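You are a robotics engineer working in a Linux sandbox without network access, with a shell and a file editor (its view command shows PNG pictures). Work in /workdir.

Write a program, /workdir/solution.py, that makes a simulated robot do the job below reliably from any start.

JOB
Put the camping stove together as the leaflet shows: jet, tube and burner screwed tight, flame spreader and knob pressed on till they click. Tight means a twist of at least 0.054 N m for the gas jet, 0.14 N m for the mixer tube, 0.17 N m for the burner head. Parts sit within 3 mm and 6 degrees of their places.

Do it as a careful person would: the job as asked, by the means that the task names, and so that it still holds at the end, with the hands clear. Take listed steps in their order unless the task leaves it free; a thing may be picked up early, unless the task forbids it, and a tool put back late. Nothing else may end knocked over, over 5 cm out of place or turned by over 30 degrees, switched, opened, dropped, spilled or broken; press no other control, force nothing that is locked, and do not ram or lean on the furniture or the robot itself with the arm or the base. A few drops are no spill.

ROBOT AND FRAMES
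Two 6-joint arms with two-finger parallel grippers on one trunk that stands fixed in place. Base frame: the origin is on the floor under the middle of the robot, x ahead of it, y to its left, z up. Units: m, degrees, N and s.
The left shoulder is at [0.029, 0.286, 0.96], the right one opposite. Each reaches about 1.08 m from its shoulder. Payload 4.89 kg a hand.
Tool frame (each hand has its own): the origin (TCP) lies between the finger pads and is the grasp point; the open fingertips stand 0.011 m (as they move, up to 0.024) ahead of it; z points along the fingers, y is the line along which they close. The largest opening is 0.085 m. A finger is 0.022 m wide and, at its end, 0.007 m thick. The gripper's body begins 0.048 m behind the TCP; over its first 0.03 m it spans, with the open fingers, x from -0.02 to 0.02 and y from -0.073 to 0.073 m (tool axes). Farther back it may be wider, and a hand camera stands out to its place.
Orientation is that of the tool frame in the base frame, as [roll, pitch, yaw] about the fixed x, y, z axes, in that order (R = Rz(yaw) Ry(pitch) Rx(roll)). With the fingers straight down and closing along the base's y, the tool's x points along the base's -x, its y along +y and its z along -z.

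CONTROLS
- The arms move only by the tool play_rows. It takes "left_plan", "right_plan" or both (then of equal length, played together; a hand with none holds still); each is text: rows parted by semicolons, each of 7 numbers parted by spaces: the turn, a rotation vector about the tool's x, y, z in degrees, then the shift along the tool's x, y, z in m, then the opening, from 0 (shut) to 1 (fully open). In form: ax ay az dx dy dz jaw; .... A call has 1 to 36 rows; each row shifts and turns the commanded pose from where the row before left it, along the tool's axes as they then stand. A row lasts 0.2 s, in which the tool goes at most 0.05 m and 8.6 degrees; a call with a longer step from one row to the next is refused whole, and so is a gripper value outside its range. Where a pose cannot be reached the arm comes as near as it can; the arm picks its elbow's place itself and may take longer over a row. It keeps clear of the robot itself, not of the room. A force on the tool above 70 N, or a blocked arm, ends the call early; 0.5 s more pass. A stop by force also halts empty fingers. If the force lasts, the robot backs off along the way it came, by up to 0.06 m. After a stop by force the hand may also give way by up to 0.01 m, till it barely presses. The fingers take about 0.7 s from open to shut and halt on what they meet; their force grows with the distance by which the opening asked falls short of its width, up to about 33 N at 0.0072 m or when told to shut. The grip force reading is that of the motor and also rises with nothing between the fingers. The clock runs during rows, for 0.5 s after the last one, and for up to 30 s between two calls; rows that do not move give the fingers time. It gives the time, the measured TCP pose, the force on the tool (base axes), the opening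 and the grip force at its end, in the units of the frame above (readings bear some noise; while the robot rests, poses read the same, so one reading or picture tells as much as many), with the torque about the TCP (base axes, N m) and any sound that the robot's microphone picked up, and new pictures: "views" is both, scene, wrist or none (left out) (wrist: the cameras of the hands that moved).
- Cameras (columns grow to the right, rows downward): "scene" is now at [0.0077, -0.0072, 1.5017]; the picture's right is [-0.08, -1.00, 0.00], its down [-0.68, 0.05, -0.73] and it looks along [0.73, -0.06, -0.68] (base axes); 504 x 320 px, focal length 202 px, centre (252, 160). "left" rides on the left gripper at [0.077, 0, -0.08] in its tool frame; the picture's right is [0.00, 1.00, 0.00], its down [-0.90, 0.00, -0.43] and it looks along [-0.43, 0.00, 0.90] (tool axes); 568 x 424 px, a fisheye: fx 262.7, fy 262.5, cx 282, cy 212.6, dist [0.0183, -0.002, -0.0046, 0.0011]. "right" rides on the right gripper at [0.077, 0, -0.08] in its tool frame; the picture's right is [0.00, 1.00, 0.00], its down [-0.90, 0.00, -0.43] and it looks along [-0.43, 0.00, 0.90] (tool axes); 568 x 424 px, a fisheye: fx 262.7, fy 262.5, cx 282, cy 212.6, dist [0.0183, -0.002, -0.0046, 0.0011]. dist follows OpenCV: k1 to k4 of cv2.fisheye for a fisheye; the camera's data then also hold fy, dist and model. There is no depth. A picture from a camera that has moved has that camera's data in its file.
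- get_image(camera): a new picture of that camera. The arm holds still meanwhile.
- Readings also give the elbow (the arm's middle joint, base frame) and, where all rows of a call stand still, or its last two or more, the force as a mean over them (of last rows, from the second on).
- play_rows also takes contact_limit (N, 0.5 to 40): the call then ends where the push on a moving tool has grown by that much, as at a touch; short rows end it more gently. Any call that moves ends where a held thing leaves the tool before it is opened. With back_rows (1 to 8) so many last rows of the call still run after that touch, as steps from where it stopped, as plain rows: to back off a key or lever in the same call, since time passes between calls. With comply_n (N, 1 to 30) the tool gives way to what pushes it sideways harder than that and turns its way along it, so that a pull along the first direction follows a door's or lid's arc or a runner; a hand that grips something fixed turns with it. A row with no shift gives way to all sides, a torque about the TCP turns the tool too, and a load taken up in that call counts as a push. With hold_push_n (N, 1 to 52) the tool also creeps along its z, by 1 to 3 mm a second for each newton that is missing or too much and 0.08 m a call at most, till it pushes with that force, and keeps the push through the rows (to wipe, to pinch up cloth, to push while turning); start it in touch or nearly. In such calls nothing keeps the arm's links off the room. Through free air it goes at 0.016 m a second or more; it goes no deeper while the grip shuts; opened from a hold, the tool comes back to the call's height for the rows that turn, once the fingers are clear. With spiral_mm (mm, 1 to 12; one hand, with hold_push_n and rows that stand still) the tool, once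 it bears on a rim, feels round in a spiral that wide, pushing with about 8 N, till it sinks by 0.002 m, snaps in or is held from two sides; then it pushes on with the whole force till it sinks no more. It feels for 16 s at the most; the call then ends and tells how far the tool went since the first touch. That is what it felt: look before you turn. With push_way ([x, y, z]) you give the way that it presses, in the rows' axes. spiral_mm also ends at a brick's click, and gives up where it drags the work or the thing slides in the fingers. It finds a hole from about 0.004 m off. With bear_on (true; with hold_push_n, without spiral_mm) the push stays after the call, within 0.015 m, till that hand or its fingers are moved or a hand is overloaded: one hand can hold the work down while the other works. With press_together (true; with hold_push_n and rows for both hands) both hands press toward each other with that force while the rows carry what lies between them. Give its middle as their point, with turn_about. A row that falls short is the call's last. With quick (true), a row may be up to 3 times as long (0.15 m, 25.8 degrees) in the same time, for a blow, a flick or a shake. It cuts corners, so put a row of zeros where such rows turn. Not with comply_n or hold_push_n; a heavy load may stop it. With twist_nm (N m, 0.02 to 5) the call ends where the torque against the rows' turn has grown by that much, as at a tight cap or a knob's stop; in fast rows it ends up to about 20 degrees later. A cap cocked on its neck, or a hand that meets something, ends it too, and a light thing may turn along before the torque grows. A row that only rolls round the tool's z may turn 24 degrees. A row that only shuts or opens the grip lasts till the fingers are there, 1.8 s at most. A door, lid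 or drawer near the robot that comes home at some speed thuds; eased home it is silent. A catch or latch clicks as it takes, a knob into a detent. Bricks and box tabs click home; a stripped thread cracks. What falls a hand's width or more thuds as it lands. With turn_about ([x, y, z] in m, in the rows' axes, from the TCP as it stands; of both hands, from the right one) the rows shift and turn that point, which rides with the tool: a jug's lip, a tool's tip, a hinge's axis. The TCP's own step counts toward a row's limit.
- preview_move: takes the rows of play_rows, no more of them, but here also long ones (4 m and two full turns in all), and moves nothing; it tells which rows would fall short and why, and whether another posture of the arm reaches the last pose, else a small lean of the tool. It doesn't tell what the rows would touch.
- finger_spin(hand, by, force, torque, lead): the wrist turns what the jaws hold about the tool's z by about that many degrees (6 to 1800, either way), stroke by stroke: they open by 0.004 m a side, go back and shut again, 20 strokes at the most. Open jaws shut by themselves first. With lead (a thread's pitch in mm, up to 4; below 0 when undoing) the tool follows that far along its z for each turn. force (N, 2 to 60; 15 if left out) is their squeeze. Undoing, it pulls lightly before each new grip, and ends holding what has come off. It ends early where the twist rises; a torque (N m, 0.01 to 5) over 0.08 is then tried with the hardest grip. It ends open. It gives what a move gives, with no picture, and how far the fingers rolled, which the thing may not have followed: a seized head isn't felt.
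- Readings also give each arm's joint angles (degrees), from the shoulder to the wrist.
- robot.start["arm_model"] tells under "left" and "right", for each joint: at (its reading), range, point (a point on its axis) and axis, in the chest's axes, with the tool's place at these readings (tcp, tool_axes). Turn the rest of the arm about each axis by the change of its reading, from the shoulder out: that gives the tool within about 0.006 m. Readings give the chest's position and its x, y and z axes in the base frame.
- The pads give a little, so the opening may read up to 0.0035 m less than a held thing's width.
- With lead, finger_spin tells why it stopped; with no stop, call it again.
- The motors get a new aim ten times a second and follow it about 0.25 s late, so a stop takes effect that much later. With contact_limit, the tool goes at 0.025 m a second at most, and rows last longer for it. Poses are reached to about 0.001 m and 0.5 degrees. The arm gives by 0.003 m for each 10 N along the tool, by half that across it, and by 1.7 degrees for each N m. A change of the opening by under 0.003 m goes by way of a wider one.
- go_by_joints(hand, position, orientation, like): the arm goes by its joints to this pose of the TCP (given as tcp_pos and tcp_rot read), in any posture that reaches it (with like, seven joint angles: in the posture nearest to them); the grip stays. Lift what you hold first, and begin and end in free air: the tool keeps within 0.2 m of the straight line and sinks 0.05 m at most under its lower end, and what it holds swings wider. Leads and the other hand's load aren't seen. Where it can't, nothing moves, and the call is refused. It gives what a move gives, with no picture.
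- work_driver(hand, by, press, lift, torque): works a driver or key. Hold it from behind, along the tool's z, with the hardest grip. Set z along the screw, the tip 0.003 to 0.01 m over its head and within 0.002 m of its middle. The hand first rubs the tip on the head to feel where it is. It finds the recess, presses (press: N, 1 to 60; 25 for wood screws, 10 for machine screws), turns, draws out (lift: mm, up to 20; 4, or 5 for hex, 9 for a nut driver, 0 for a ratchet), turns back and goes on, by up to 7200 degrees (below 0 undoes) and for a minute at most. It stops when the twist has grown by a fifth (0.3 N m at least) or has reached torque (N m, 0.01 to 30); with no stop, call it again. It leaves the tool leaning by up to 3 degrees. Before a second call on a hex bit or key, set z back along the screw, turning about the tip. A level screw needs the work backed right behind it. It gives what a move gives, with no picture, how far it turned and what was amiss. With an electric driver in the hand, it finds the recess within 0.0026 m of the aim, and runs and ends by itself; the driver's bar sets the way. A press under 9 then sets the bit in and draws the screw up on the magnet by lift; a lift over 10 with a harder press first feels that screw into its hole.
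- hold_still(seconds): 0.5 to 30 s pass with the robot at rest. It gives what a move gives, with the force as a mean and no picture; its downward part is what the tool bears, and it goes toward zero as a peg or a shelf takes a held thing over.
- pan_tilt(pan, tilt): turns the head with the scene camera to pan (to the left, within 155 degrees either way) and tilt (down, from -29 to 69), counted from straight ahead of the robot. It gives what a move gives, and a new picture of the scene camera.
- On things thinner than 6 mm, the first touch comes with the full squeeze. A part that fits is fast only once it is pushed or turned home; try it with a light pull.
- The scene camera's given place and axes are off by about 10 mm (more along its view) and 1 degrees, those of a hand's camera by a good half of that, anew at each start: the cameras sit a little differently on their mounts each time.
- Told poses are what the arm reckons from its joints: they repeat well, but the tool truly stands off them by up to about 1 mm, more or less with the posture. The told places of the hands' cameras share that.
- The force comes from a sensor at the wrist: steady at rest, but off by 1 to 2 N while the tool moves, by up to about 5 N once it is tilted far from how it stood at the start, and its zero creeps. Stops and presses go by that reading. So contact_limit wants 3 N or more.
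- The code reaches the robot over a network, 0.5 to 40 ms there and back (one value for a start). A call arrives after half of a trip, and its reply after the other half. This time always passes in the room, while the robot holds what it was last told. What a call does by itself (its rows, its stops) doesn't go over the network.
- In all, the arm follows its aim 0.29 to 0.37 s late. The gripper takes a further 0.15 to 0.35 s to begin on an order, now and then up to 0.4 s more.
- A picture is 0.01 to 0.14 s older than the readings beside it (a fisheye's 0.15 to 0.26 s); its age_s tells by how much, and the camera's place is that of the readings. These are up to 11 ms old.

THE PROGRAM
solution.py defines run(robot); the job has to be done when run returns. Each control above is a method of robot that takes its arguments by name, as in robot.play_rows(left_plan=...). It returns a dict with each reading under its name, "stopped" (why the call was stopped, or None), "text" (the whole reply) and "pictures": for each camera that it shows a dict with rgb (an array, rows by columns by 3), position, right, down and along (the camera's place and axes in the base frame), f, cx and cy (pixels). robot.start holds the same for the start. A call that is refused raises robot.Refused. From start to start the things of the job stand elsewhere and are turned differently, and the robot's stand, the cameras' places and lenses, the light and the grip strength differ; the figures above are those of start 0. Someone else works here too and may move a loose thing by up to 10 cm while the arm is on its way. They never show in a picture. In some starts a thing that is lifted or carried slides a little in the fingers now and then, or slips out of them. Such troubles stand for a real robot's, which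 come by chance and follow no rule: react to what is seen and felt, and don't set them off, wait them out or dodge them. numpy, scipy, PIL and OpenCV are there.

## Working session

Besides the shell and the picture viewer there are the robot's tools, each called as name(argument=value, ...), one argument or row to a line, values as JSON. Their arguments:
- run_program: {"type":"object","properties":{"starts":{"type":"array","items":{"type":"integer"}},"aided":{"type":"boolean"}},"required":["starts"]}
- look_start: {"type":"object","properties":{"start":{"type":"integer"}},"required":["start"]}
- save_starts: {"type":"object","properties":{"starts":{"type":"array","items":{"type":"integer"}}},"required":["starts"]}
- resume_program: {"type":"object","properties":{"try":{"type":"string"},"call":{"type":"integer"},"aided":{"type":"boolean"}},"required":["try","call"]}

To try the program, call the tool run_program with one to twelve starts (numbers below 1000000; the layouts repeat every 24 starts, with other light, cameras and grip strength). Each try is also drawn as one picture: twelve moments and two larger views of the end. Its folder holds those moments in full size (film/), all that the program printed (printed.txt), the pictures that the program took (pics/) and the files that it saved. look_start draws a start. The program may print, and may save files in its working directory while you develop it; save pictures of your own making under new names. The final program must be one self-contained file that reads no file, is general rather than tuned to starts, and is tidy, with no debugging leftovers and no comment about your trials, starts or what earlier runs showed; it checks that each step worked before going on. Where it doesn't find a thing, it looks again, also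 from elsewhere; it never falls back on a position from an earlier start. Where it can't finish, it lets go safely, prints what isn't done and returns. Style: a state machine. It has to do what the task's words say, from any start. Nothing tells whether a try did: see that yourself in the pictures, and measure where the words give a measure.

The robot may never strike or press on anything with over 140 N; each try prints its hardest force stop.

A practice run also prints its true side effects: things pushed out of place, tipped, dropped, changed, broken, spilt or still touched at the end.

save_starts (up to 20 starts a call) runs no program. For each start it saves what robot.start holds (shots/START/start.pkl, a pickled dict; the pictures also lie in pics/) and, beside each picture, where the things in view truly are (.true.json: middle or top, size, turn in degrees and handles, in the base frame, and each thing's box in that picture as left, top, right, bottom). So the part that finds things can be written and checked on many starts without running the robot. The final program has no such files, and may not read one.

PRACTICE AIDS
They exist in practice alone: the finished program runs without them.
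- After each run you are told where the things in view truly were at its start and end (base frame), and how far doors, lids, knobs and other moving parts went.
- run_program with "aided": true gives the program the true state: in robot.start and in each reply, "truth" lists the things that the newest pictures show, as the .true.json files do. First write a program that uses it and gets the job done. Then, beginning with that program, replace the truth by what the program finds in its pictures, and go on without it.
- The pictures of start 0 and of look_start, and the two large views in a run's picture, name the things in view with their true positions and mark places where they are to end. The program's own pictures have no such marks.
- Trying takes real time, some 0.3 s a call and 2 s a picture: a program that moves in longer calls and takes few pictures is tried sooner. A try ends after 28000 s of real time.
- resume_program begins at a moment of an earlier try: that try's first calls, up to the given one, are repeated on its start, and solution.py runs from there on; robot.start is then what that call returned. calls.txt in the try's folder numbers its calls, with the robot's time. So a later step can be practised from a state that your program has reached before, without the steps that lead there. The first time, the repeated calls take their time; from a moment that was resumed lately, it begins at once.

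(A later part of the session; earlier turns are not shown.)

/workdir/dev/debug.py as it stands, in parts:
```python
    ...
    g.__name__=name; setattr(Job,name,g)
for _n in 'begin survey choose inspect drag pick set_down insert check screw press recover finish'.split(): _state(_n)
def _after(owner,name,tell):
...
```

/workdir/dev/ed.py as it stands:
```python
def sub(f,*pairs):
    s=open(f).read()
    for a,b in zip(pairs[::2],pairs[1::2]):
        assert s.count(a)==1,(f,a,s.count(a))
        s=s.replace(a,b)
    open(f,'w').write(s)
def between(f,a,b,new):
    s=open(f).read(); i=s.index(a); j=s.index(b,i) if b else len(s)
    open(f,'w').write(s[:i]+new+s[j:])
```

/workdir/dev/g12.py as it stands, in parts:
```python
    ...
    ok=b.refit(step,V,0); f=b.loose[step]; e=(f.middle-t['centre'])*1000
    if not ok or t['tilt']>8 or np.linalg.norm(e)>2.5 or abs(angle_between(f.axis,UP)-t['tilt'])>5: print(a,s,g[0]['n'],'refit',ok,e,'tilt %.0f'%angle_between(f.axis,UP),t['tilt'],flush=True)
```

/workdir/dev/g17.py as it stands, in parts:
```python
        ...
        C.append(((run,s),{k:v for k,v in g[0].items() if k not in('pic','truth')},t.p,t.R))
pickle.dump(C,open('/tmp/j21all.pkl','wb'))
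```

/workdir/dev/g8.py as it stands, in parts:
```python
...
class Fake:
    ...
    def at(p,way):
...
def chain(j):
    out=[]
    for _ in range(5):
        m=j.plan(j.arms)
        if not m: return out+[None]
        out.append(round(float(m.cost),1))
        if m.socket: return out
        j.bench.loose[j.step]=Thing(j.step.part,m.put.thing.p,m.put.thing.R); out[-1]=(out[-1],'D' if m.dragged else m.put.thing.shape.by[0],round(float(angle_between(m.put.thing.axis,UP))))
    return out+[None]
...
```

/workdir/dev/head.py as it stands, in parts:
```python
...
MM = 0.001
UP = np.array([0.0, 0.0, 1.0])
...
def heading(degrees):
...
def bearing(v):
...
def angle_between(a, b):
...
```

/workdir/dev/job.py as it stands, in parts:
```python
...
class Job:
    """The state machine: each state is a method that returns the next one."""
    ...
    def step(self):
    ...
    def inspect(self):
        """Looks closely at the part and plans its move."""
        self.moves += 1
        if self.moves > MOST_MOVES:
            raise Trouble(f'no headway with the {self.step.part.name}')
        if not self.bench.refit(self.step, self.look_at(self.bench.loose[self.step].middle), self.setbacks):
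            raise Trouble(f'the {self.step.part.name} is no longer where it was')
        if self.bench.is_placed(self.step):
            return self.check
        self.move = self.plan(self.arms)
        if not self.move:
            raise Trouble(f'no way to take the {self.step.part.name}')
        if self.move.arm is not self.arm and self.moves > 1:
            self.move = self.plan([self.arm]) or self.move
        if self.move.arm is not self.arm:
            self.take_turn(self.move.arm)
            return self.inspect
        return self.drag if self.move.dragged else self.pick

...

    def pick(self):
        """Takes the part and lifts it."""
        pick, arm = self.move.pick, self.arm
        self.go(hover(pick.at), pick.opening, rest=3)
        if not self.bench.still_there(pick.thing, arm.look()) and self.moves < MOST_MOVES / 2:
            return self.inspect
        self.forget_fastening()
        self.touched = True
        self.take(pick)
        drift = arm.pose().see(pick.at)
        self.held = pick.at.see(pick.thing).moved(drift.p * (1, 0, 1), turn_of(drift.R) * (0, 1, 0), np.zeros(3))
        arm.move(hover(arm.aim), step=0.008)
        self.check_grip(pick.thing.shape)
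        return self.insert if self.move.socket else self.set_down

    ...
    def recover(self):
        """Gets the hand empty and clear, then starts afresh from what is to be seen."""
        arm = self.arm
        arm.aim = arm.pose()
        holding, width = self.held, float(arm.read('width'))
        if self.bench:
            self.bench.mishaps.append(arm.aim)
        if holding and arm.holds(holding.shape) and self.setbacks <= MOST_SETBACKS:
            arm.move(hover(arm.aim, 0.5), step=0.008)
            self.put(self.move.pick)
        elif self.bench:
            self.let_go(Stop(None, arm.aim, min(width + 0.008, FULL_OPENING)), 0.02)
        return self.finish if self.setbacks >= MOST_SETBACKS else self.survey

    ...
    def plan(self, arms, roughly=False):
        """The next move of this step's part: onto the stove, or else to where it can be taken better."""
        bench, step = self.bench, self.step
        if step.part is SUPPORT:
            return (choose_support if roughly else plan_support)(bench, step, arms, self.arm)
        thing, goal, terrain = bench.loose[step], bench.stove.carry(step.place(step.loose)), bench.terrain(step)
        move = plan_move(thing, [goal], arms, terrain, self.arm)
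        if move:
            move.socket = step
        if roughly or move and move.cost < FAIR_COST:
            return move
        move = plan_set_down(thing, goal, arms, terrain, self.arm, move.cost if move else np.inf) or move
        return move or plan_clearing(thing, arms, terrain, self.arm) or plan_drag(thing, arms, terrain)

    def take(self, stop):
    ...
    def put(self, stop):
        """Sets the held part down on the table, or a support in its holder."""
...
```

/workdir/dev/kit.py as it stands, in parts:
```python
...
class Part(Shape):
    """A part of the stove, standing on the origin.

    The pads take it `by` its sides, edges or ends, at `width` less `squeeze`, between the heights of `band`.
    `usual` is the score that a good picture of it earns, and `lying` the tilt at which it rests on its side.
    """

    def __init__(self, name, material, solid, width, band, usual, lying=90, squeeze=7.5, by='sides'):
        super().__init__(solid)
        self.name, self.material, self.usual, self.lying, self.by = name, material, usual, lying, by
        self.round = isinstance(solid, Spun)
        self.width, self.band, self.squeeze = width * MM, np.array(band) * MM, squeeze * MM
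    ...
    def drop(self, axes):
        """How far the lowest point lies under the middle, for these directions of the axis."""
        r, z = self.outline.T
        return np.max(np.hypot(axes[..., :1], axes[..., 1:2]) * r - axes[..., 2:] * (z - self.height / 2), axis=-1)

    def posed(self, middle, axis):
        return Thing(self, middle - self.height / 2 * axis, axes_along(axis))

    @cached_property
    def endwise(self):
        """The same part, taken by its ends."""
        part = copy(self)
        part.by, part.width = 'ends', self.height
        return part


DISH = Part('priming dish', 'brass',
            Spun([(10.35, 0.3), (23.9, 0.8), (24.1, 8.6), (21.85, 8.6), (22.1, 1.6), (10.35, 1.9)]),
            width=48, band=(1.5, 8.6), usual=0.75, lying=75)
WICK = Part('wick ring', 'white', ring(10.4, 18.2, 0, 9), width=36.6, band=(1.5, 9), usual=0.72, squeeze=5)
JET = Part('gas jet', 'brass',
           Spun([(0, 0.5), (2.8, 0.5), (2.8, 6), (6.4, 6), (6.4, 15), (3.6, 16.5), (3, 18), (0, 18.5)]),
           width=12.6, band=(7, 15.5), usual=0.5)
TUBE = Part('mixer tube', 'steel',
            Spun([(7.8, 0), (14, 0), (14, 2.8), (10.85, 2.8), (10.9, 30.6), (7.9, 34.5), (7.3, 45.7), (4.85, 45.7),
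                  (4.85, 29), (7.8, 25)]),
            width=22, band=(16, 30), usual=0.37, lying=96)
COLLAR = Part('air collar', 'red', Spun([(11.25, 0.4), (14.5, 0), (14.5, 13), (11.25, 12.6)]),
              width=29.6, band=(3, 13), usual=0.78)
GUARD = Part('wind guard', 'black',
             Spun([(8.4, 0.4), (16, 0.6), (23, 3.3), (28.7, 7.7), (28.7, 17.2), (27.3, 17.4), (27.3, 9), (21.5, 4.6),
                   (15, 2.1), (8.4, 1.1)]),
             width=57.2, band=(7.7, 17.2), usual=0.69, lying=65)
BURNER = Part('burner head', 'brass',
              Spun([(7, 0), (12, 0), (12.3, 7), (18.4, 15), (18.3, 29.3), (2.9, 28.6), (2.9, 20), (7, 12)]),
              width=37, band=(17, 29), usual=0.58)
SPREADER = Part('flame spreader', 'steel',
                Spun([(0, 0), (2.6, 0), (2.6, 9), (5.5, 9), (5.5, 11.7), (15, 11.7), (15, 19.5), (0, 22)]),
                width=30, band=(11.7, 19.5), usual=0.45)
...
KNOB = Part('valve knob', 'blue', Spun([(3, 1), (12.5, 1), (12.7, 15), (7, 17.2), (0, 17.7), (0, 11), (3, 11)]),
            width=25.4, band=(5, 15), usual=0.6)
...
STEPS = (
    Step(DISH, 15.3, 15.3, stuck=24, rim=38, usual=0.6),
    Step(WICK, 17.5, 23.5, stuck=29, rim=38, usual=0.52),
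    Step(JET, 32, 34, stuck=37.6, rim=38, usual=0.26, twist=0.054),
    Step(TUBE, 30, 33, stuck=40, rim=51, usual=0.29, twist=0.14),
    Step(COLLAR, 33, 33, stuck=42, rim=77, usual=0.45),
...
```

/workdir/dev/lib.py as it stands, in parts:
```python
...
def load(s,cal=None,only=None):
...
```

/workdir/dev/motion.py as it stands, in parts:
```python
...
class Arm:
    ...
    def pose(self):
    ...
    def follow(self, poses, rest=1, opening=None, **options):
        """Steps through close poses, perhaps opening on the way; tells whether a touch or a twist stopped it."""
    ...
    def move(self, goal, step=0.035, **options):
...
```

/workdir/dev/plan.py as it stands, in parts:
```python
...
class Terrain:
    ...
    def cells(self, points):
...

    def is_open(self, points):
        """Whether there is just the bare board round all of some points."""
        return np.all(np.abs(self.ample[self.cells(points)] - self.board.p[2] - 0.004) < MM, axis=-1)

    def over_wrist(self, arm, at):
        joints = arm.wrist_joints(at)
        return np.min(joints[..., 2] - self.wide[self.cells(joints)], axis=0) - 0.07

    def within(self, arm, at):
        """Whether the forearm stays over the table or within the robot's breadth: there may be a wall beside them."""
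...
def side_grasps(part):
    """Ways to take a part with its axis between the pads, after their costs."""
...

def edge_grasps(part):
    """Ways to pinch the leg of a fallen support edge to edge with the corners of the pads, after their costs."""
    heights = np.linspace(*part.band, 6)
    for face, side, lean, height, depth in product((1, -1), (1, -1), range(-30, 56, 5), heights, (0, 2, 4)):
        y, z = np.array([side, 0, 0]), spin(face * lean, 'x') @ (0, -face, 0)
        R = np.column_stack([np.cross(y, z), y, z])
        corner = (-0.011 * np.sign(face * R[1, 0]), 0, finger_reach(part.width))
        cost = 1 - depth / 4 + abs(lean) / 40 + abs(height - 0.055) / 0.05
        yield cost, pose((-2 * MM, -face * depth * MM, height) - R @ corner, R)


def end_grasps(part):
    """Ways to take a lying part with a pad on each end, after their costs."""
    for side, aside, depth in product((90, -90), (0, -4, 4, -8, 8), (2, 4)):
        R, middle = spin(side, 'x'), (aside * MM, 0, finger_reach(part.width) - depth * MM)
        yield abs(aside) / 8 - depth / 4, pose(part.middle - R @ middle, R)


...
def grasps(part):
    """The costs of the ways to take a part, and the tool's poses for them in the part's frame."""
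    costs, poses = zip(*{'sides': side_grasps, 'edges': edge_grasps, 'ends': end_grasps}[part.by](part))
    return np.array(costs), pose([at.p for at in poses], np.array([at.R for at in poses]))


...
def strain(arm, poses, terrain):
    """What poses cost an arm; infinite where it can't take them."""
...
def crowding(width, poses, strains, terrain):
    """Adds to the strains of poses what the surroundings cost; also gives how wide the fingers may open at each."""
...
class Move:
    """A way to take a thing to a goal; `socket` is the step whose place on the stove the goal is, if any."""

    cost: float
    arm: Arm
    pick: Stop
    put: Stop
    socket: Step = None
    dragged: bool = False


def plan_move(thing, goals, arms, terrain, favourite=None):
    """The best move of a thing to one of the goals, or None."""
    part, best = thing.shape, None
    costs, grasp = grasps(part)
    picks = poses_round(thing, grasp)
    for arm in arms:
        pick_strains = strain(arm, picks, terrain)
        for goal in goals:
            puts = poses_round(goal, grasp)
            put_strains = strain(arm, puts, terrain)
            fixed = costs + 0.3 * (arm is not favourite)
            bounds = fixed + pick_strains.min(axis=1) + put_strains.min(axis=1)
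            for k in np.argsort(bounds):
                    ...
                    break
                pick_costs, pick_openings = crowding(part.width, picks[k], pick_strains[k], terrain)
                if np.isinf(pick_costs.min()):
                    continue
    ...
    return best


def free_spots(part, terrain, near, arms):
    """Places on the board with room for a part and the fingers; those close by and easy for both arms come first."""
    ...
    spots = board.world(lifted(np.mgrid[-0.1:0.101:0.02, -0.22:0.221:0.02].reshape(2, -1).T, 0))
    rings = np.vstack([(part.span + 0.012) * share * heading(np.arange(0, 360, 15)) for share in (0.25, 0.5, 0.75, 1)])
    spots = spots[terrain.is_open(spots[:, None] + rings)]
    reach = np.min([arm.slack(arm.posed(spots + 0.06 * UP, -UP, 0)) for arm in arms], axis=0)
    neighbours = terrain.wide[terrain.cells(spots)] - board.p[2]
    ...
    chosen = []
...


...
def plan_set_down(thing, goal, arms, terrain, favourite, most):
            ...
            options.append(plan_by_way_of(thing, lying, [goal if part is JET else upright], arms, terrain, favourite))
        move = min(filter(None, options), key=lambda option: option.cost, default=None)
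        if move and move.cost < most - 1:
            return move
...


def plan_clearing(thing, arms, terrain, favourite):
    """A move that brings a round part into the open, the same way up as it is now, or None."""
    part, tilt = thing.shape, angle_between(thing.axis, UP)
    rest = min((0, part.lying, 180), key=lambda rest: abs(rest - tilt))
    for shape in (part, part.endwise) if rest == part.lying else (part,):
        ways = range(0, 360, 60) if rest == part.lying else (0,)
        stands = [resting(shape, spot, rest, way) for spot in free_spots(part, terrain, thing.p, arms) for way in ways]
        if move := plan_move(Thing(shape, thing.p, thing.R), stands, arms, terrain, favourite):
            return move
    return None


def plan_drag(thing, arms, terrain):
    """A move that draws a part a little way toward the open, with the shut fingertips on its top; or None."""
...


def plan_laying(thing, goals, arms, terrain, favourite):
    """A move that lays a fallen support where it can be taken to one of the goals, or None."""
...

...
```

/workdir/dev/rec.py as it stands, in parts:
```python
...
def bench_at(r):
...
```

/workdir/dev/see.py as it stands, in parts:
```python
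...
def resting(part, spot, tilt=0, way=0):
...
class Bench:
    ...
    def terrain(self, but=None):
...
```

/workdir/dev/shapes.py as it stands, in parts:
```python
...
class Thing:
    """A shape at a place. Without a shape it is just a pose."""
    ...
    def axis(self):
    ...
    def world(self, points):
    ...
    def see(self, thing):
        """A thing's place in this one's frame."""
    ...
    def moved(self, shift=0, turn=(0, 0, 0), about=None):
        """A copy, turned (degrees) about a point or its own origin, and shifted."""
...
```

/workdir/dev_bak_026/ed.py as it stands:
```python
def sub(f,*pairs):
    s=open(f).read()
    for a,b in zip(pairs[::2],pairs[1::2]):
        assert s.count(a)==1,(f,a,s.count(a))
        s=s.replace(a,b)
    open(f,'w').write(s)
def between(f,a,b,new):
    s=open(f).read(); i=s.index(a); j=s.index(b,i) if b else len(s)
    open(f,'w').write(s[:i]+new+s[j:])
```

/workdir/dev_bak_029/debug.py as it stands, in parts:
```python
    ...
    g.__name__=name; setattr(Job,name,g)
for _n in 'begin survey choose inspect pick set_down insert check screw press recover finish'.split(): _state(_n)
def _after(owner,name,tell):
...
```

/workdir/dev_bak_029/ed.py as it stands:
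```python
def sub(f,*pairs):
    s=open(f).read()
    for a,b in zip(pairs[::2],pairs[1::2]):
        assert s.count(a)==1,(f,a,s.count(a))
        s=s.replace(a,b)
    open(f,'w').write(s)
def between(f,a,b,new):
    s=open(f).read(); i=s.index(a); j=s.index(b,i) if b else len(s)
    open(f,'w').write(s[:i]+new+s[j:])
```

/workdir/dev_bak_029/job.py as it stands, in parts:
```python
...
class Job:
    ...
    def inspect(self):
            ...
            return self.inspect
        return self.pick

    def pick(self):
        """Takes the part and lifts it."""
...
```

```bash
cd /workdir/dev; export OMP_NUM_THREADS=1 OPENBLAS_NUM_THREADS=1
cat > g18.py <<'E'
from g8 import *
C=pickle.load(open('/tmp/j21all.pkl','rb'))
for key,r,p,R in C:
    b=bench_at(r); step=STEPS[2]
    for st in STEPS[-3:]: b.loose[st]=b.holders[STEPS[-3:].index(st)]
    t=Thing(JET,p,R); b.loose[step]=t; T=b.terrain(step)
    j=Job(Fake(21)); j.bench=b
    for arm in j.arms: arm.aim=arm.home
    out=[]
    for tw in (0,-8,8,-16,16,-24,24):
        u=t.moved(turn=tw*UP,about=t.world(np.mean(JET.band)*UP))
        stands=[resting(JET,spot,90,way) for spot in free_spots(JET,T,t.p,j.arms)[:1] for way in range(0,360,60)]
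        m=plan_move(u,stands,j.arms,T)
        out.append(f'{tw}:'+(f'{m.cost:.1f}/o{m.pick.opening*1000:.0f}/x{m.pick.at.see(u).world(np.mean(JET.band)*UP)[0]*1000:.0f}' if m else '-'))
    print(key,'%.0f'%bearing(t.axis),'tilt %.0f'%angle_between(t.axis,UP),out)
E
python g18.py; grep -n "def refit" -A32 see.py; grep -n "def resting" -A12 see.py;  grep -n "def terrain" -A12 see.py; grep -n "def in_hand" -A32 see.py
```

```text
(25, 45) -19 tilt 90 ['0:10.8/o17/x9', '-8:-', '8:6.5/o19/x9', '-16:-', '16:4.2/o25/x-9', '-24:-', '24:4.2/o25/x-9']
(25, 45) -15 tilt 90 ['0:10.2/o17/x-9', '-8:-', '8:4.8/o19/x-9', '-16:-', '16:4.4/o25/x-9', '-24:-', '24:6.1/o19/x9']
(29, 21) -22 tilt 90 ['0:-', '-8:-', '8:9.3/o17/x-9', '-16:-', '16:4.4/o25/x-9', '-24:-', '24:4.4/o25/x-9']
(29, 21) -19 tilt 90 ['0:-', '-8:-', '8:7.1/o19/x-9', '-16:-', '16:4.2/o25/x-9', '-24:-', '24:4.2/o25/x-9']
(30, 21) -20 tilt 90 ['0:10.8/o17/x9', '-8:-', '8:6.5/o19/x9', '-16:-', '16:4.3/o25/x-9', '-24:-', '24:4.3/o25/x-9']
(30, 21) -21 tilt 90 ['0:-', '-8:-', '8:7.1/o19/x-9', '-16:-', '16:4.2/o25/x-9', '-24:-', '24:4.2/o25/x-9']
418:    def refit_stove(self, views):
419-        self.fit_stove([(self.stove, views)], reach=0.01)
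420-
421-    def fit_stove(self, sights, reach):
422-        """Takes the stove to be where it fits best, within reach of some places, each given with its views."""
423-        starts = [(slid(place.moved((self.board.p - place.p) * UP), views, reach, 9), views) for place, views in sights]
424-        fits = [fitted(start, views, [0.003, 0.003, 0.0004, FIXED, FIXED, 0.05], (3, 2, 2)) for start, views in starts]
425-        share, stove = best_of([(share, stove) for stove, share in fits])
426-        if share < 0.19:
427-            raise Trouble('the stove is not where it was')
428-        self.stove = stove
429-
430-    def under(self, thing):
431-        """The spot at which to search for a thing."""
432-        return np.append(thing.middle[:2], max(thing.skin(2 * MM)[:, 2].min() + 0.004, self.board.p[2]))
433-
434:    def refit(self, step, views, doubt):
435-        """Finds a part's place exactly, in close views; tells whether it is there. With each doubt, less will do."""
436-        thing = self.loose[step]
437-        if thing.shape is SUPPORT:
438-            value, seen = standing(thing, views)
439-        elif thing.shape is FALLEN_SUPPORT:
440-            near = [thing] + [guess for _, guess in fallen_supports(views, self.board, thing.middle, (0.016, 0.016))]
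441-            value, seen = best_of([refine_fallen(guess, views, self.board) for guess in near])
442-        else:
443-            near = guesses(step.part, [(self.under(thing), 0.012)], views, self.board, self.things(step))
444-            value, seen = polish(best_of(near), views, self.board)
445-        if value < max(0.54 - 0.05 * doubt, 0.4) * thing.shape.usual:
446-            self.refuted.append(thing.middle)
447-            return False
448-        either_way_up = step.part in (WICK, COLLAR)
449-        self.loose[step] = step.part.posed(seen.middle, -seen.axis) if either_way_up and seen.axis[2] < 0 else seen
450-        return True
451-
452-    def still_there(self, thing, view):
453-        """Whether a last picture bears out a part's place, as far as it shows it."""
454-        if not thing.shape.round or view.shows(thing.skin(3 * MM)).mean() < 0.5:
455-            return True
456-        return score(thing, [view], self.board) > 0.45 * thing.shape.usual
457-
458-    def is_placed(self, step):
459-        """Whether a part that was looked for as loose is on its place."""
460-        thing = self.stove.see(self.loose[step])
461-        off = min(np.linalg.norm(thing.middle - step.place(height).middle) for height in (step.seat, step.loose))
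462-        tilt = angle_between(thing.axis, np.sign(thing.axis[2]) * UP if step.part in (WICK, COLLAR) else UP)
463-        if step.part is SUPPORT:
464-            return tilt < 6 and off < 5 * MM and thing.R[:, 0] @ heading(step.way) < 0
465-        return tilt < 6 and off < 2.5 * MM
466-
248:def resting(part, spot, tilt=0, way=0):
249-    axis = spin(way) @ spin(tilt, 'y') @ UP
250-    return part.posed(spot + part.drop(axis) * UP, axis)
251-
252-
253-def as_it_faces(thing, views):
254-    """Turns a spreader over where the pictures have its stem on top: its disc alone fits either way up."""
255-    if thing.shape is SPREADER and angle_between(thing.axis, UP) < 30:
256-        turned = thing.moved(turn=180 * thing.R[:, 0], about=thing.world(SPREADER.band.mean() * UP))
257-        if fitted(Thing(SPREADER_STEM, turned.p, turned.R), views, [0.7 * MM] * 3 + [0.02] * 3, (2, 2))[1] > 0.115:
258-            return turned
259-    return thing
260-
396:    def terrain(self, but=None):
397-        return Terrain(self.board, self.things(but), self.mishaps)
398-
399-    def mark_done(self, step):
400-        self.done += (step,)
401-        self.stove = self.stove.carry(Thing(stove_shape(self.done)))
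402-        self.loose.pop(step)
403-        self.mishaps, self.refuted = [], []
404-
405-    def find_stove(self, views):
406-        """Looks for the base where it was, and all over the board for its three dark legs."""
407-        def pattern(x, y):
408-            legs = BASE.holds(np.dstack([x, y, np.full_like(x, 6 * MM)]))
362:def in_hand(held, views):
363-    """Where a part sits between the pads: as it was taken, unless the pictures show that it has slid."""
364-    down = -UP @ views[-1].hand.R
365-    starts = [held.moved(way * 3 * MM) for way in (0, down, 2 * down, 3 * down, *np.outer((1, -1), (1, 0, 0)))]
366-    starts += [held.moved(turn=(0, turn, 0), about=held.middle) for turn in (-20, -10, 10, 20)]
367-    leeway = [MM, 0.3 * MM, MM, 0.005, 0.08, 0.005]
368-    if held.shape is SUPPORT:
369-        leeway = [2 * MM, FIXED, 2 * MM, FIXED, 0.08, FIXED]
370-        starts += [held.moved((0, 0, slide * MM), (0, turn, 0), about=0)
371-                   for slide in range(-4, 17, 4) for turn in range(-24, 25, 2)]
372-    fits = [fitted(start, views, leeway, (3, 2, 2), held=True) for start in starts]
373-    share, seen = best_of([(share + 0.08 * (k == 0), thing) for k, (thing, share) in enumerate(fits)])
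374-    if share < 0.2:
375-        raise Trouble(f'the {held.shape.name} sits askew in the hand')
376-    slipped = np.linalg.norm(seen.p - held.p) > 2 * MM or angle_between(seen.axis, held.axis) > 4
377-    return held if held.shape.round and not slipped else seen
378-
379-
380-class Bench:
381-    """What is known of the table: the board with its fixtures, the stove so far, and where each step's part lies."""
382-
383-    SEARCH_ORDER = (COLLAR, KNOB, GUARD, WICK), (DISH, BURNER), (SPREADER, TUBE), (JET,)
384-
385-    def __init__(self, board, leaflet):
386-        self.board, self.stove, self.done = board, None, ()
387-        self.mishaps = []   # poses of the tool at which this step went wrong
388-        self.refuted = []   # places where this step's part was looked for in vain
389-        self.fixtures = [leaflet, board.carry(Thing(PEGS)), board.carry(Thing(HOLDERS))]
390-        self.holders = [board.carry(Thing(SUPPORT, place * MM)) for place in HOLDER_PLACES]
391-        self.loose = dict(zip(STEPS[-3:], self.holders))
392-
393-    def things(self, but=None):
394-        return [*self.fixtures, self.stove, *(thing for step, thing in self.loose.items() if step is not but)]
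```

```bash
cd /workdir/dev; export OMP_NUM_THREADS=1 OPENBLAS_NUM_THREADS=1
cp -r /workdir/dev /workdir/dev_bak_030 2>/dev/null
cat > /tmp/p.py <<'E'
from ed import *
between('kit.py',"    @cached_property\n    def endwise","\n\nDISH =",'''    @cache
    def taken(self, by):
        """The same part, taken another way."""
        part = copy(self)
        part.by, part.width = by, self.height if by == 'ends' else self.width
        return part
''')
sub('kit.py',"The pads take it `by` its sides, edges or ends, at `width` less `squeeze`, between the heights of `band`.",
 "The pads take it `by` one of the kinds of grasp, at `width` less `squeeze`, between the heights of `band`.")
between('plan.py',"def plan_drag(","def plan_laying(","")
between('plan.py',"def plan_clearing(","def plan_laying(",'''def plan_clearing(thing, arms, terrain, favourite):
    """A move that brings a round part into the open, the same way up as it is now, or None."""
    part, tilt, moves = thing.shape, angle_between(thing.axis, UP), []
    rest = min((0, part.lying, 180), key=lambda rest: abs(rest - tilt))
    kinds, ways = (('sides', 'slant', 'ends'), range(0, 360, 60)) if rest == part.lying else (('sides',), (0,))
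    for shape in map(part.taken, kinds):
        stands = [resting(shape, spot, rest, way) for spot in free_spots(part, terrain, thing.p, arms) for way in ways]
        moves.append(plan_move(Thing(shape, thing.p, thing.R), stands, arms, terrain, favourite))
    return cheapest(moves)


''')
sub('plan.py',
"    dragged: bool = False\n","""

def cheapest(moves):
    return min(filter(None, moves), key=lambda move: move.cost, default=None)
""",
"        move = min(filter(None, options), key=lambda option: option.cost, default=None)\n","        move = cheapest(options)\n",
'def edge_grasps(part):','''def slant_grasps(part):
    """Ways to take a lying part by its sides with the pads at a slant to them, after their costs."""
    for (cost, at), slant in product(side_grasps(part), (-14, -7, 7, 14)):
        if abs(at.axis[2]) < 0.4:
            yield cost + abs(slant) / 7, at.moved(turn=slant * at.axis, about=part.band.mean() * UP)


def edge_grasps(part):''',
"        yield abs(aside) / 8 - depth / 4, pose","        yield 4 + abs(aside) / 8 - depth / 4, pose",
"    costs, poses = zip(*{'sides': side_grasps, 'edges': edge_grasps, 'ends': end_grasps}[part.by](part))\n",
"    kinds = {'sides': side_grasps, 'slant': slant_grasps, 'edges': edge_grasps, 'ends': end_grasps}\n    costs, poses = zip(*kinds[part.by](part))\n",
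"""    def is_open(self, points):
        \"\"\"Whether there is just the bare board round all of some points.\"\"\"
        return np.all(np.abs(self.ample[self.cells(points)] - self.board.p[2] - 0.004) < MM, axis=-1)
""","""    def is_open(self, points):
        \"\"\"Whether there is just the bare board round all of some points.\"\"\"
        return np.all(np.abs(self.ample[self.cells(points)] - self.board.p[2] - 0.004) < MM, axis=-1)

    def has_room(self, part, spots):
        \"\"\"Whether a part would be in the open at a spot on the board, or at each of many.\"\"\"
        rings = [(part.span + 0.012) * share * heading(np.arange(0, 360, 15)) for share in (0.25, 0.5, 0.75, 1)]
        return self.is_open(spots[..., None, :] + np.vstack(rings))
""",
"""    rings = np.vstack([(part.span + 0.012) * share * heading(np.arange(0, 360, 15)) for share in (0.25, 0.5, 0.75, 1)])
    spots = spots[terrain.is_open(spots[:, None] + rings)]
""","    spots = spots[terrain.has_room(part, spots)]\n")
between('job.py',"        return self.drag if self.move.dragged else self.pick","    def pick(self):","        return self.pick\n\n")
sub('job.py',"        return move or plan_clearing(thing, arms, terrain, self.arm) or plan_drag(thing, arms, terrain)\n",
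"""        if not move or move.pick.opening < step.part.width + 5 * MM and not terrain.has_room(step.part, thing.middle):
            return plan_clearing(thing, arms, terrain, self.arm) or move
        return move
""",
"""        arm.aim = arm.pose()
        holding, width""","""        arm.aim = arm.pose()
        arm.follow([], rest=3)
        holding, width""")
sub('debug.py',"inspect drag pick","inspect pick")
sub('g8.py',"'D' if m.dragged else m.put.thing.shape.by[0]","m.put.thing.shape.by[:2]")
E
python /tmp/p.py; grep -n "cached_property" *.py | grep -v "^g\|^x" | head; grep -n "class Move" -A16 plan.py
cat > g18.py <<'E'
from g8 import *
C=pickle.load(open('/tmp/j21all.pkl','rb'))
for key,r,p,R in C:
    b=bench_at(r); step=STEPS[2]
    for st in STEPS[-3:]: b.loose[st]=b.holders[STEPS[-3:].index(st)]
    t=Thing(JET,p,R); b.loose[step]=t; T=b.terrain(step)
    j=Job(Fake(21)); j.bench=b
    for arm in j.arms: arm.aim=arm.home
    t0=time.time(); m=j.plan(j.arms); h=m.pick.at.see(t)
    print(key,m.arm.name,m.pick.thing.shape.by,'%.1f'%m.cost,m.pick.opening,h.world(np.mean(JET.band)*UP)*1000,h.axis,angle_between(m.pick.at.axis,-UP),'%.0fs'%(time.time()-t0),chain(j))
E
python g18.py
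```

```text
head.py:4:from functools import cache, cached_property
kit.py:72:    @cached_property
184:class Move:
185-    """A way to take a thing to a goal; `socket` is the step whose place on the stove the goal is, if any."""
186-
187-    cost: float
188-    arm: Arm
189-    pick: Stop
190-    put: Stop
191-    socket: Step = None
192-    dragged: bool = False
193-
194-
195-def plan_move(thing, goals, arms, terrain, favourite=None):
196-    """The best move of a thing to one of the goals, or None."""
197-    part, best = thing.shape, None
198-    costs, grasp = grasps(part)
199-    picks = poses_round(thing, grasp)
200-    for arm in arms:
(25, 45) right sides 10.8 0.0166 [ 9.   -0.   23.49] [ 1. -0. -0.] 10.515350442661848 14s [(10.8, 's', 90), 6.4]
(25, 45) left sides 10.0 0.0166 [-9.    0.   23.49] [-1.  0. -0.] 1.8840738553935523 13s [(10.0, 's', 90), 6.4]Traceback (most recent call last):
  File "/tmp/p.py", line 1, in <module>
    from ed import *
ModuleNotFoundError: No module named 'ed'
Traceback (most recent call last):
  File "/workdir/dev/g18.py", line 9, in <module>
    t0=time.time(); m=j.plan(j.arms); h=m.pick.at.see(t)
                                        ^^^^^^
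AttributeError: 'NoneType' object has no attribute 'pick'
```

```bash
cd /workdir/dev; export OMP_NUM_THREADS=1 OPENBLAS_NUM_THREADS=1
cp /tmp/p.py ./_p.py; python _p.py; grep -n "cached_property" head.py shapes.py kit.py view.py see.py motion.py plan.py job.py; grep -n "class Move" -A16 plan.py; python g18.py
```

```text
head.py:4:from functools import cache, cached_property
197:class Move:
198-    """A way to take a thing to a goal; `socket` is the step whose place on the stove the goal is, if any."""
199-
200-    cost: float
201-    arm: Arm
202-    pick: Stop
203-    put: Stop
204-    socket: Step = None
205-
206-
207-def cheapest(moves):
208-    return min(filter(None, moves), key=lambda move: move.cost, default=None)
209-
210-
211-def plan_move(thing, goals, arms, terrain, favourite=None):
212-    """The best move of a thing to one of the goals, or None."""
213-    part, best = thing.shape, None
Still running in the background as job /tmp/bash_jobs.1000/518ae78d3cbf (pid 11367).
```

```bash
J=/tmp/bash_jobs.1000/518ae78d3cbf; cat $J/stdout | tail -5; kill -- -$(cat $J/pid); cd /workdir/dev; export OMP_NUM_THREADS=1 OPENBLAS_NUM_THREADS=1
sed -i 's/from functools import cache, cached_property/from functools import cache/' head.py
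python - <<'E'
from lib import *
for p in (DISH,WICK,JET,TUBE,COLLAR,GUARD,BURNER,SPREADER,KNOB):
    print(p.name,[len(grasps(p.taken(k))[0]) if k!='slant' else len(list(slant_grasps(p))) for k in('sides','slant','ends')])
E
```

```text
209-
210-
211-def plan_move(thing, goals, arms, terrain, favourite=None):
212-    """The best move of a thing to one of the goals, or None."""
213-    part, best = thing.shape, None
priming dish [2858, 1928, 20]
wick ring [2932, 1960, 20]
gas jet [3168, 2208, 20]
mixer tube [3350, 2656, 20]
air collar [3888, 2912, 20]
wind guard [3598, 2816, 20]
burner head [4342, 3192, 20]
flame spreader [3042, 2176, 20]
valve knob [3888, 2912, 20]
```

```bash
cd /workdir/dev; export OMP_NUM_THREADS=1 OPENBLAS_NUM_THREADS=1
cat > _p.py <<'E'
from ed import *
sub('plan.py',"""        pick_strains = strain(arm, picks, terrain)
        for goal in goals:""","""        pick_strains = strain(arm, picks, terrain)
        picking = cache(lambda k: crowding(part.width, picks[k], pick_strains[k], terrain))
        for goal in goals:""",
"pick_costs, pick_openings = crowding(part.width, picks[k], pick_strains[k], terrain)","pick_costs, pick_openings = picking(k)")
E
python _p.py; sed -i 's/chain(j))/chain(j),flush=True)/' g18.py; timeout 560 python g18.py
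```

```text
(25, 45) left slant 5.9 0.0246 [-9.    0.   20.49] [-0.97 -0.24 -0.  ] 0.5153504426629942 22s [(5.9, 'sl', 90), 8.5]
(25, 45) left slant 5.8 0.0186 [ 9.   -0.   22.49] [ 0.99  0.12 -0.  ] 1.8840738553935523 20s [(5.8, 'sl', 90), 6.4]
(29, 21) left slant 6.6 0.0186 [-9.   -0.   22.49] [-0.97 -0.24 -0.  ] 2.082759262108357 48s [(6.6, 'sl', 90), 8.4]
(29, 21) left slant 5.9 0.0246 [-9.    0.   20.49] [-0.97 -0.24 -0.  ] 0.3042034906841518 50s [(5.9, 'sl', 90), 8.5]
(30, 21) left slant 6.0 0.0246 [-9.    0.   21.49] [-0.97 -0.24 -0.  ] 1.2438803498212319 19s [(6.0, 'sl', 90), 8.5]
(30, 21) left slant 6.4 0.0186 [-9.   -0.   20.49] [-0.97 -0.24 -0.  ] 0.380457588234265 45s [(6.4, 'sl', 90), 8.4]
```

```bash
cd /workdir/dev; export OMP_NUM_THREADS=1 OPENBLAS_NUM_THREADS=1; (timeout 560 python g8.py '[20,26,30,76,94,114]' > /tmp/g8.txt 2>&1 &) ; cat view.py
```

```text
# ---------------------------------------------------------------- pictures

CAMERA_PLACE = np.array([0.077, 0.0, -0.08])
CAMERA_AXES = np.array([[0, 1, 0], [-0.9026, 0, -0.4305], [-0.4305, 0, 0.9026]]).T
FIXED = 1e-5


def sample(image, uv):
    flat = uv.reshape(len(uv), -1, 2).astype(np.float32)
    values = cv2.remap(image, flat, None, cv2.INTER_LINEAR, borderMode=cv2.BORDER_CONSTANT)
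    return values.reshape(uv.shape[:-1] + image.shape[2:])


def warmth(tone):
    return np.log(tone[..., 0] / tone[..., 2])


def grain(tone, pixels=1):
    """The edges in an image whose cells are so many pixels wide, as vectors at twice the angle of their run."""
    du, dv = np.gradient(np.log(tone + 0.25), pixels, axis=(0, 1))
    strength = np.sum(du ** 2 + dv ** 2, axis=-1, keepdims=True) ** 0.5
    run = np.dstack([np.sum(dv ** 2 - du ** 2, axis=-1), -2 * np.sum(du * dv, axis=-1)])
    return run / (strength * (strength + 0.15) + 1e-6)


class Mount(Thing):
    """A camera's place in its tool frame, and the colour in which it sees the board."""

    def __init__(self):
        super().__init__(None, CAMERA_PLACE, CAMERA_AXES)
        self.grey = np.full(3, 120, np.float32)


class View:
    """A picture of a hand's camera."""

    def __init__(self, picture, tcp, width, mount):
        told = np.array([picture['right'], picture['down'], picture['along']]).T
        self.hand = pose(tcp, Rotation.from_matrix(told @ CAMERA_AXES.T).as_matrix())
        self.mount, self.width = mount, width
        self.focal = np.array([picture['f'], picture['fy']])
        self.centre = np.array([picture['cx'], picture['cy']]) - 0.5
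        self.bend = np.append(picture['dist'][::-1], 1)
        self.rgb = cv2.GaussianBlur(np.asarray(picture['rgb'], np.float32), (0, 0), 0.6)
        self.unmask()

    def unmask(self):
        """Marks as free all that the lens shows beside the gripper."""
        circle = np.zeros(self.rgb.shape[:2], np.uint8)
        cv2.circle(circle, np.int32(self.centre), int(1.05 * self.focal[0]), 1, -1)
        self.frame = self.free = np.pad(circle[3:-3], ((3, 3), (0, 0)))
        for shape in gripper_pieces(round(self.width / MM)):
            self.mask(self.hand.carry(Thing(shape)))

    def mask(self, thing):
        outline = cv2.convexHull(np.int32(self.project(thing.skin(4 * MM))))
        self.free = cv2.polylines(cv2.fillConvexPoly(self.free.copy(), outline, 0), [outline], True, 0, 5)

    def ride_on(self, hand, width):
        """From now on takes the camera to sit on another hand, whose fingers hide some of what they hold."""
        camera = hand.see(self.hand.carry(self.mount))
        self.hand, self.width, self.mount = hand, width, copy(self.mount)
        self.mount.p, self.mount.R = camera.p, camera.R
        self.unmask()
        self.frame = self.free

    @property
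    def eye(self):
        return self.hand.world(self.mount.p)

    def project(self, points):
        q = (points - self.eye) @ (self.hand.R @ self.mount.R)
        off = np.hypot(q[..., 0], q[..., 1]) + 1e-12
        angle = np.minimum(np.arctan2(off, q[..., 2]), 1.5)
        return self.centre + self.focal * q[..., :2] * (angle * np.polyval(self.bend, angle ** 2) / off)[..., None]

    def tone(self, uv):
        """Colours relative to the grey of the board."""
        return (sample(self.rgb, uv) + 3) / self.mount.grey

    def shows(self, points, held=False):
        return sample(self.frame if held else self.free, self.project(points)) > 0

    def trace(self, points, tangents):
        """For model edges: their pixels, how these shift with them (per metre), and their run in the picture."""
        uv = self.project(points)
        slope = np.stack([self.project(points + 1e-5 * e) - uv for e in np.eye(3)], axis=-1) / 1e-5
        return uv, slope, unit(np.einsum('nij,nj->ni', slope, tangents))

    def find_edges(self, points, tangents, reach, wood=False):
        """For model edges: how far across them (pixels) the picture has one, how clearly, and pixels per metre."""
        uv, slope, run = self.trace(points, tangents)
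        across = run[:, ::-1] * (1, -1)
        steps = np.arange(-reach - 1, reach + 1.01, 0.5)
        strip = uv[:, None, None] + steps[:, None, None] * across[:, None, None]
        strip = strip + np.array([[-1], [0], [1]]) * run[:, None, None]
        line = self.tone(strip).mean(axis=2)
        if wood:
            rise = np.maximum(warmth(line[:, :-2]) - warmth(line[:, 2:]), 0)
        else:
            rise = np.linalg.norm(line[:, 2:] - line[:, :-2], axis=-1) / (line[:, 1:-1].mean(axis=-1) + 0.3)
        before, here, after = rise[:, :-2], rise[:, 1:-1], rise[:, 2:]
        clear = here ** 2 / (here ** 2 + 0.06 ** 2) * (here >= before) * (here > after)
        best = np.argmax(np.sqrt(here) * clear * np.exp(-(steps[2:-2] / reach) ** 2), axis=1)
        before, here, after, clear = (a[np.arange(len(uv)), best] for a in (before, here, after, clear))
        offset = steps[2:-2][best] + 0.25 * np.clip((after - before) / (2 * here - before - after + 1e-9), -1, 1)
        return offset, clear, np.einsum('ni,nij->nj', across, slope)


def adjust(leeway, sights, reaches):
    """Moves things and camera mounts till the model's edges lie on those of the pictures; gives the share that do.

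    `leeway` tells for each thing or mount that may move how far it may be off (3 shifts, 3 turns).
    `sights` are (view, thing, held) triples: a held thing's place is in the tool frame.
    """
    slots = {thing: slice(6 * k, 6 * k + 6) for k, thing in enumerate(leeway)}
    stiffness = np.concatenate([1 / np.square(v) for v in leeway.values()])
    moved, models = np.zeros(len(stiffness)), []
    for view, thing, held in sights:
        eye = thing.local(view.mount.p if held else view.eye)
        models.append(thing.shape.edges(eye, 1.5 * np.linalg.norm(eye) / view.focal[0]))
    for reach in reaches:
        blocks = []
        for (view, thing, held), (points, tangents) in zip(sights, models):
            frame = view.hand if held else Thing(None)
            arms, points = points @ thing.R.T, frame.world(thing.world(points))
            offset, clear, slope = view.find_edges(points, tangents @ (frame.R @ thing.R).T, reach, thing.shape is MAT)
            rows = np.zeros((len(points), len(moved)))
            if thing in slots:
                rows[:, slots[thing]] = np.hstack([slope @ frame.R, np.cross(arms, slope @ frame.R)])
            if view.mount in slots:
                turning = np.cross(points - view.eye, slope)
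                rows[:, slots[view.mount]] = -np.hstack([slope @ view.hand.R, turning @ view.hand.R])
            shown = view.shows(points, held)
            blocks.append((rows[shown], offset[shown], clear[shown]))
        rows, offset, clear = map(np.concatenate, zip(*blocks))
        step = np.zeros(len(moved))
        for _ in range(4):
            weight = clear / (1 + ((offset - rows @ step) / (0.15 * reach + 0.25)) ** 2) ** 2
            pull = rows.T @ (weight * offset) - stiffness * moved
            step = np.linalg.solve(rows.T * weight @ rows + np.diag(stiffness), pull)
        moved += step
        for thing, slot in slots.items():
            after = thing.moved(step[slot][:3], np.degrees(step[slot][3:]))
            thing.p, thing.R = after.p, after.R
    return weight.sum() / (len(weight) + 20)


def fitted(thing, views, leeway, reaches, held=False):
    """A thing moved to where the views show it, and the share of its edges that they bear out."""
    thing = thing.moved()
    return thing, adjust({thing: leeway}, [(view, thing, held) for view in views], reaches)


def slid(thing, views, reach, turn):
    """A thing shifted over level ground, and turned there, to where most of its edges lie on those of the pictures."""
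    moves = np.mgrid[-reach:reach:21j, -reach:reach:21j, -turn:turn:19j].reshape(3, -1)
    total = np.zeros(moves.shape[1])
    for view in views:
        points, tangents = thing.shape.edges(thing.local(view.eye), 3 * MM)
        uv, slope, run = view.trace(thing.world(points), tangents @ thing.R.T)
        slope[..., 2] = np.einsum('nij,nj->ni', slope, np.cross(np.radians(UP), points @ thing.R.T))
        edges = cv2.GaussianBlur(grain((view.rgb + 3) / view.mount.grey) * view.free[..., None], (0, 0), 0.8)
        found = sample(edges, uv[:, None] + np.swapaxes(slope @ moves, 1, 2))
        twice = (run @ (1j, 1)) ** 2
        total += twice.real @ found[..., 0] + twice.imag @ found[..., 1]
    x, y, degrees = moves[:, total.argmax()]
    return thing.moved((x, y, 0), degrees * UP)
```

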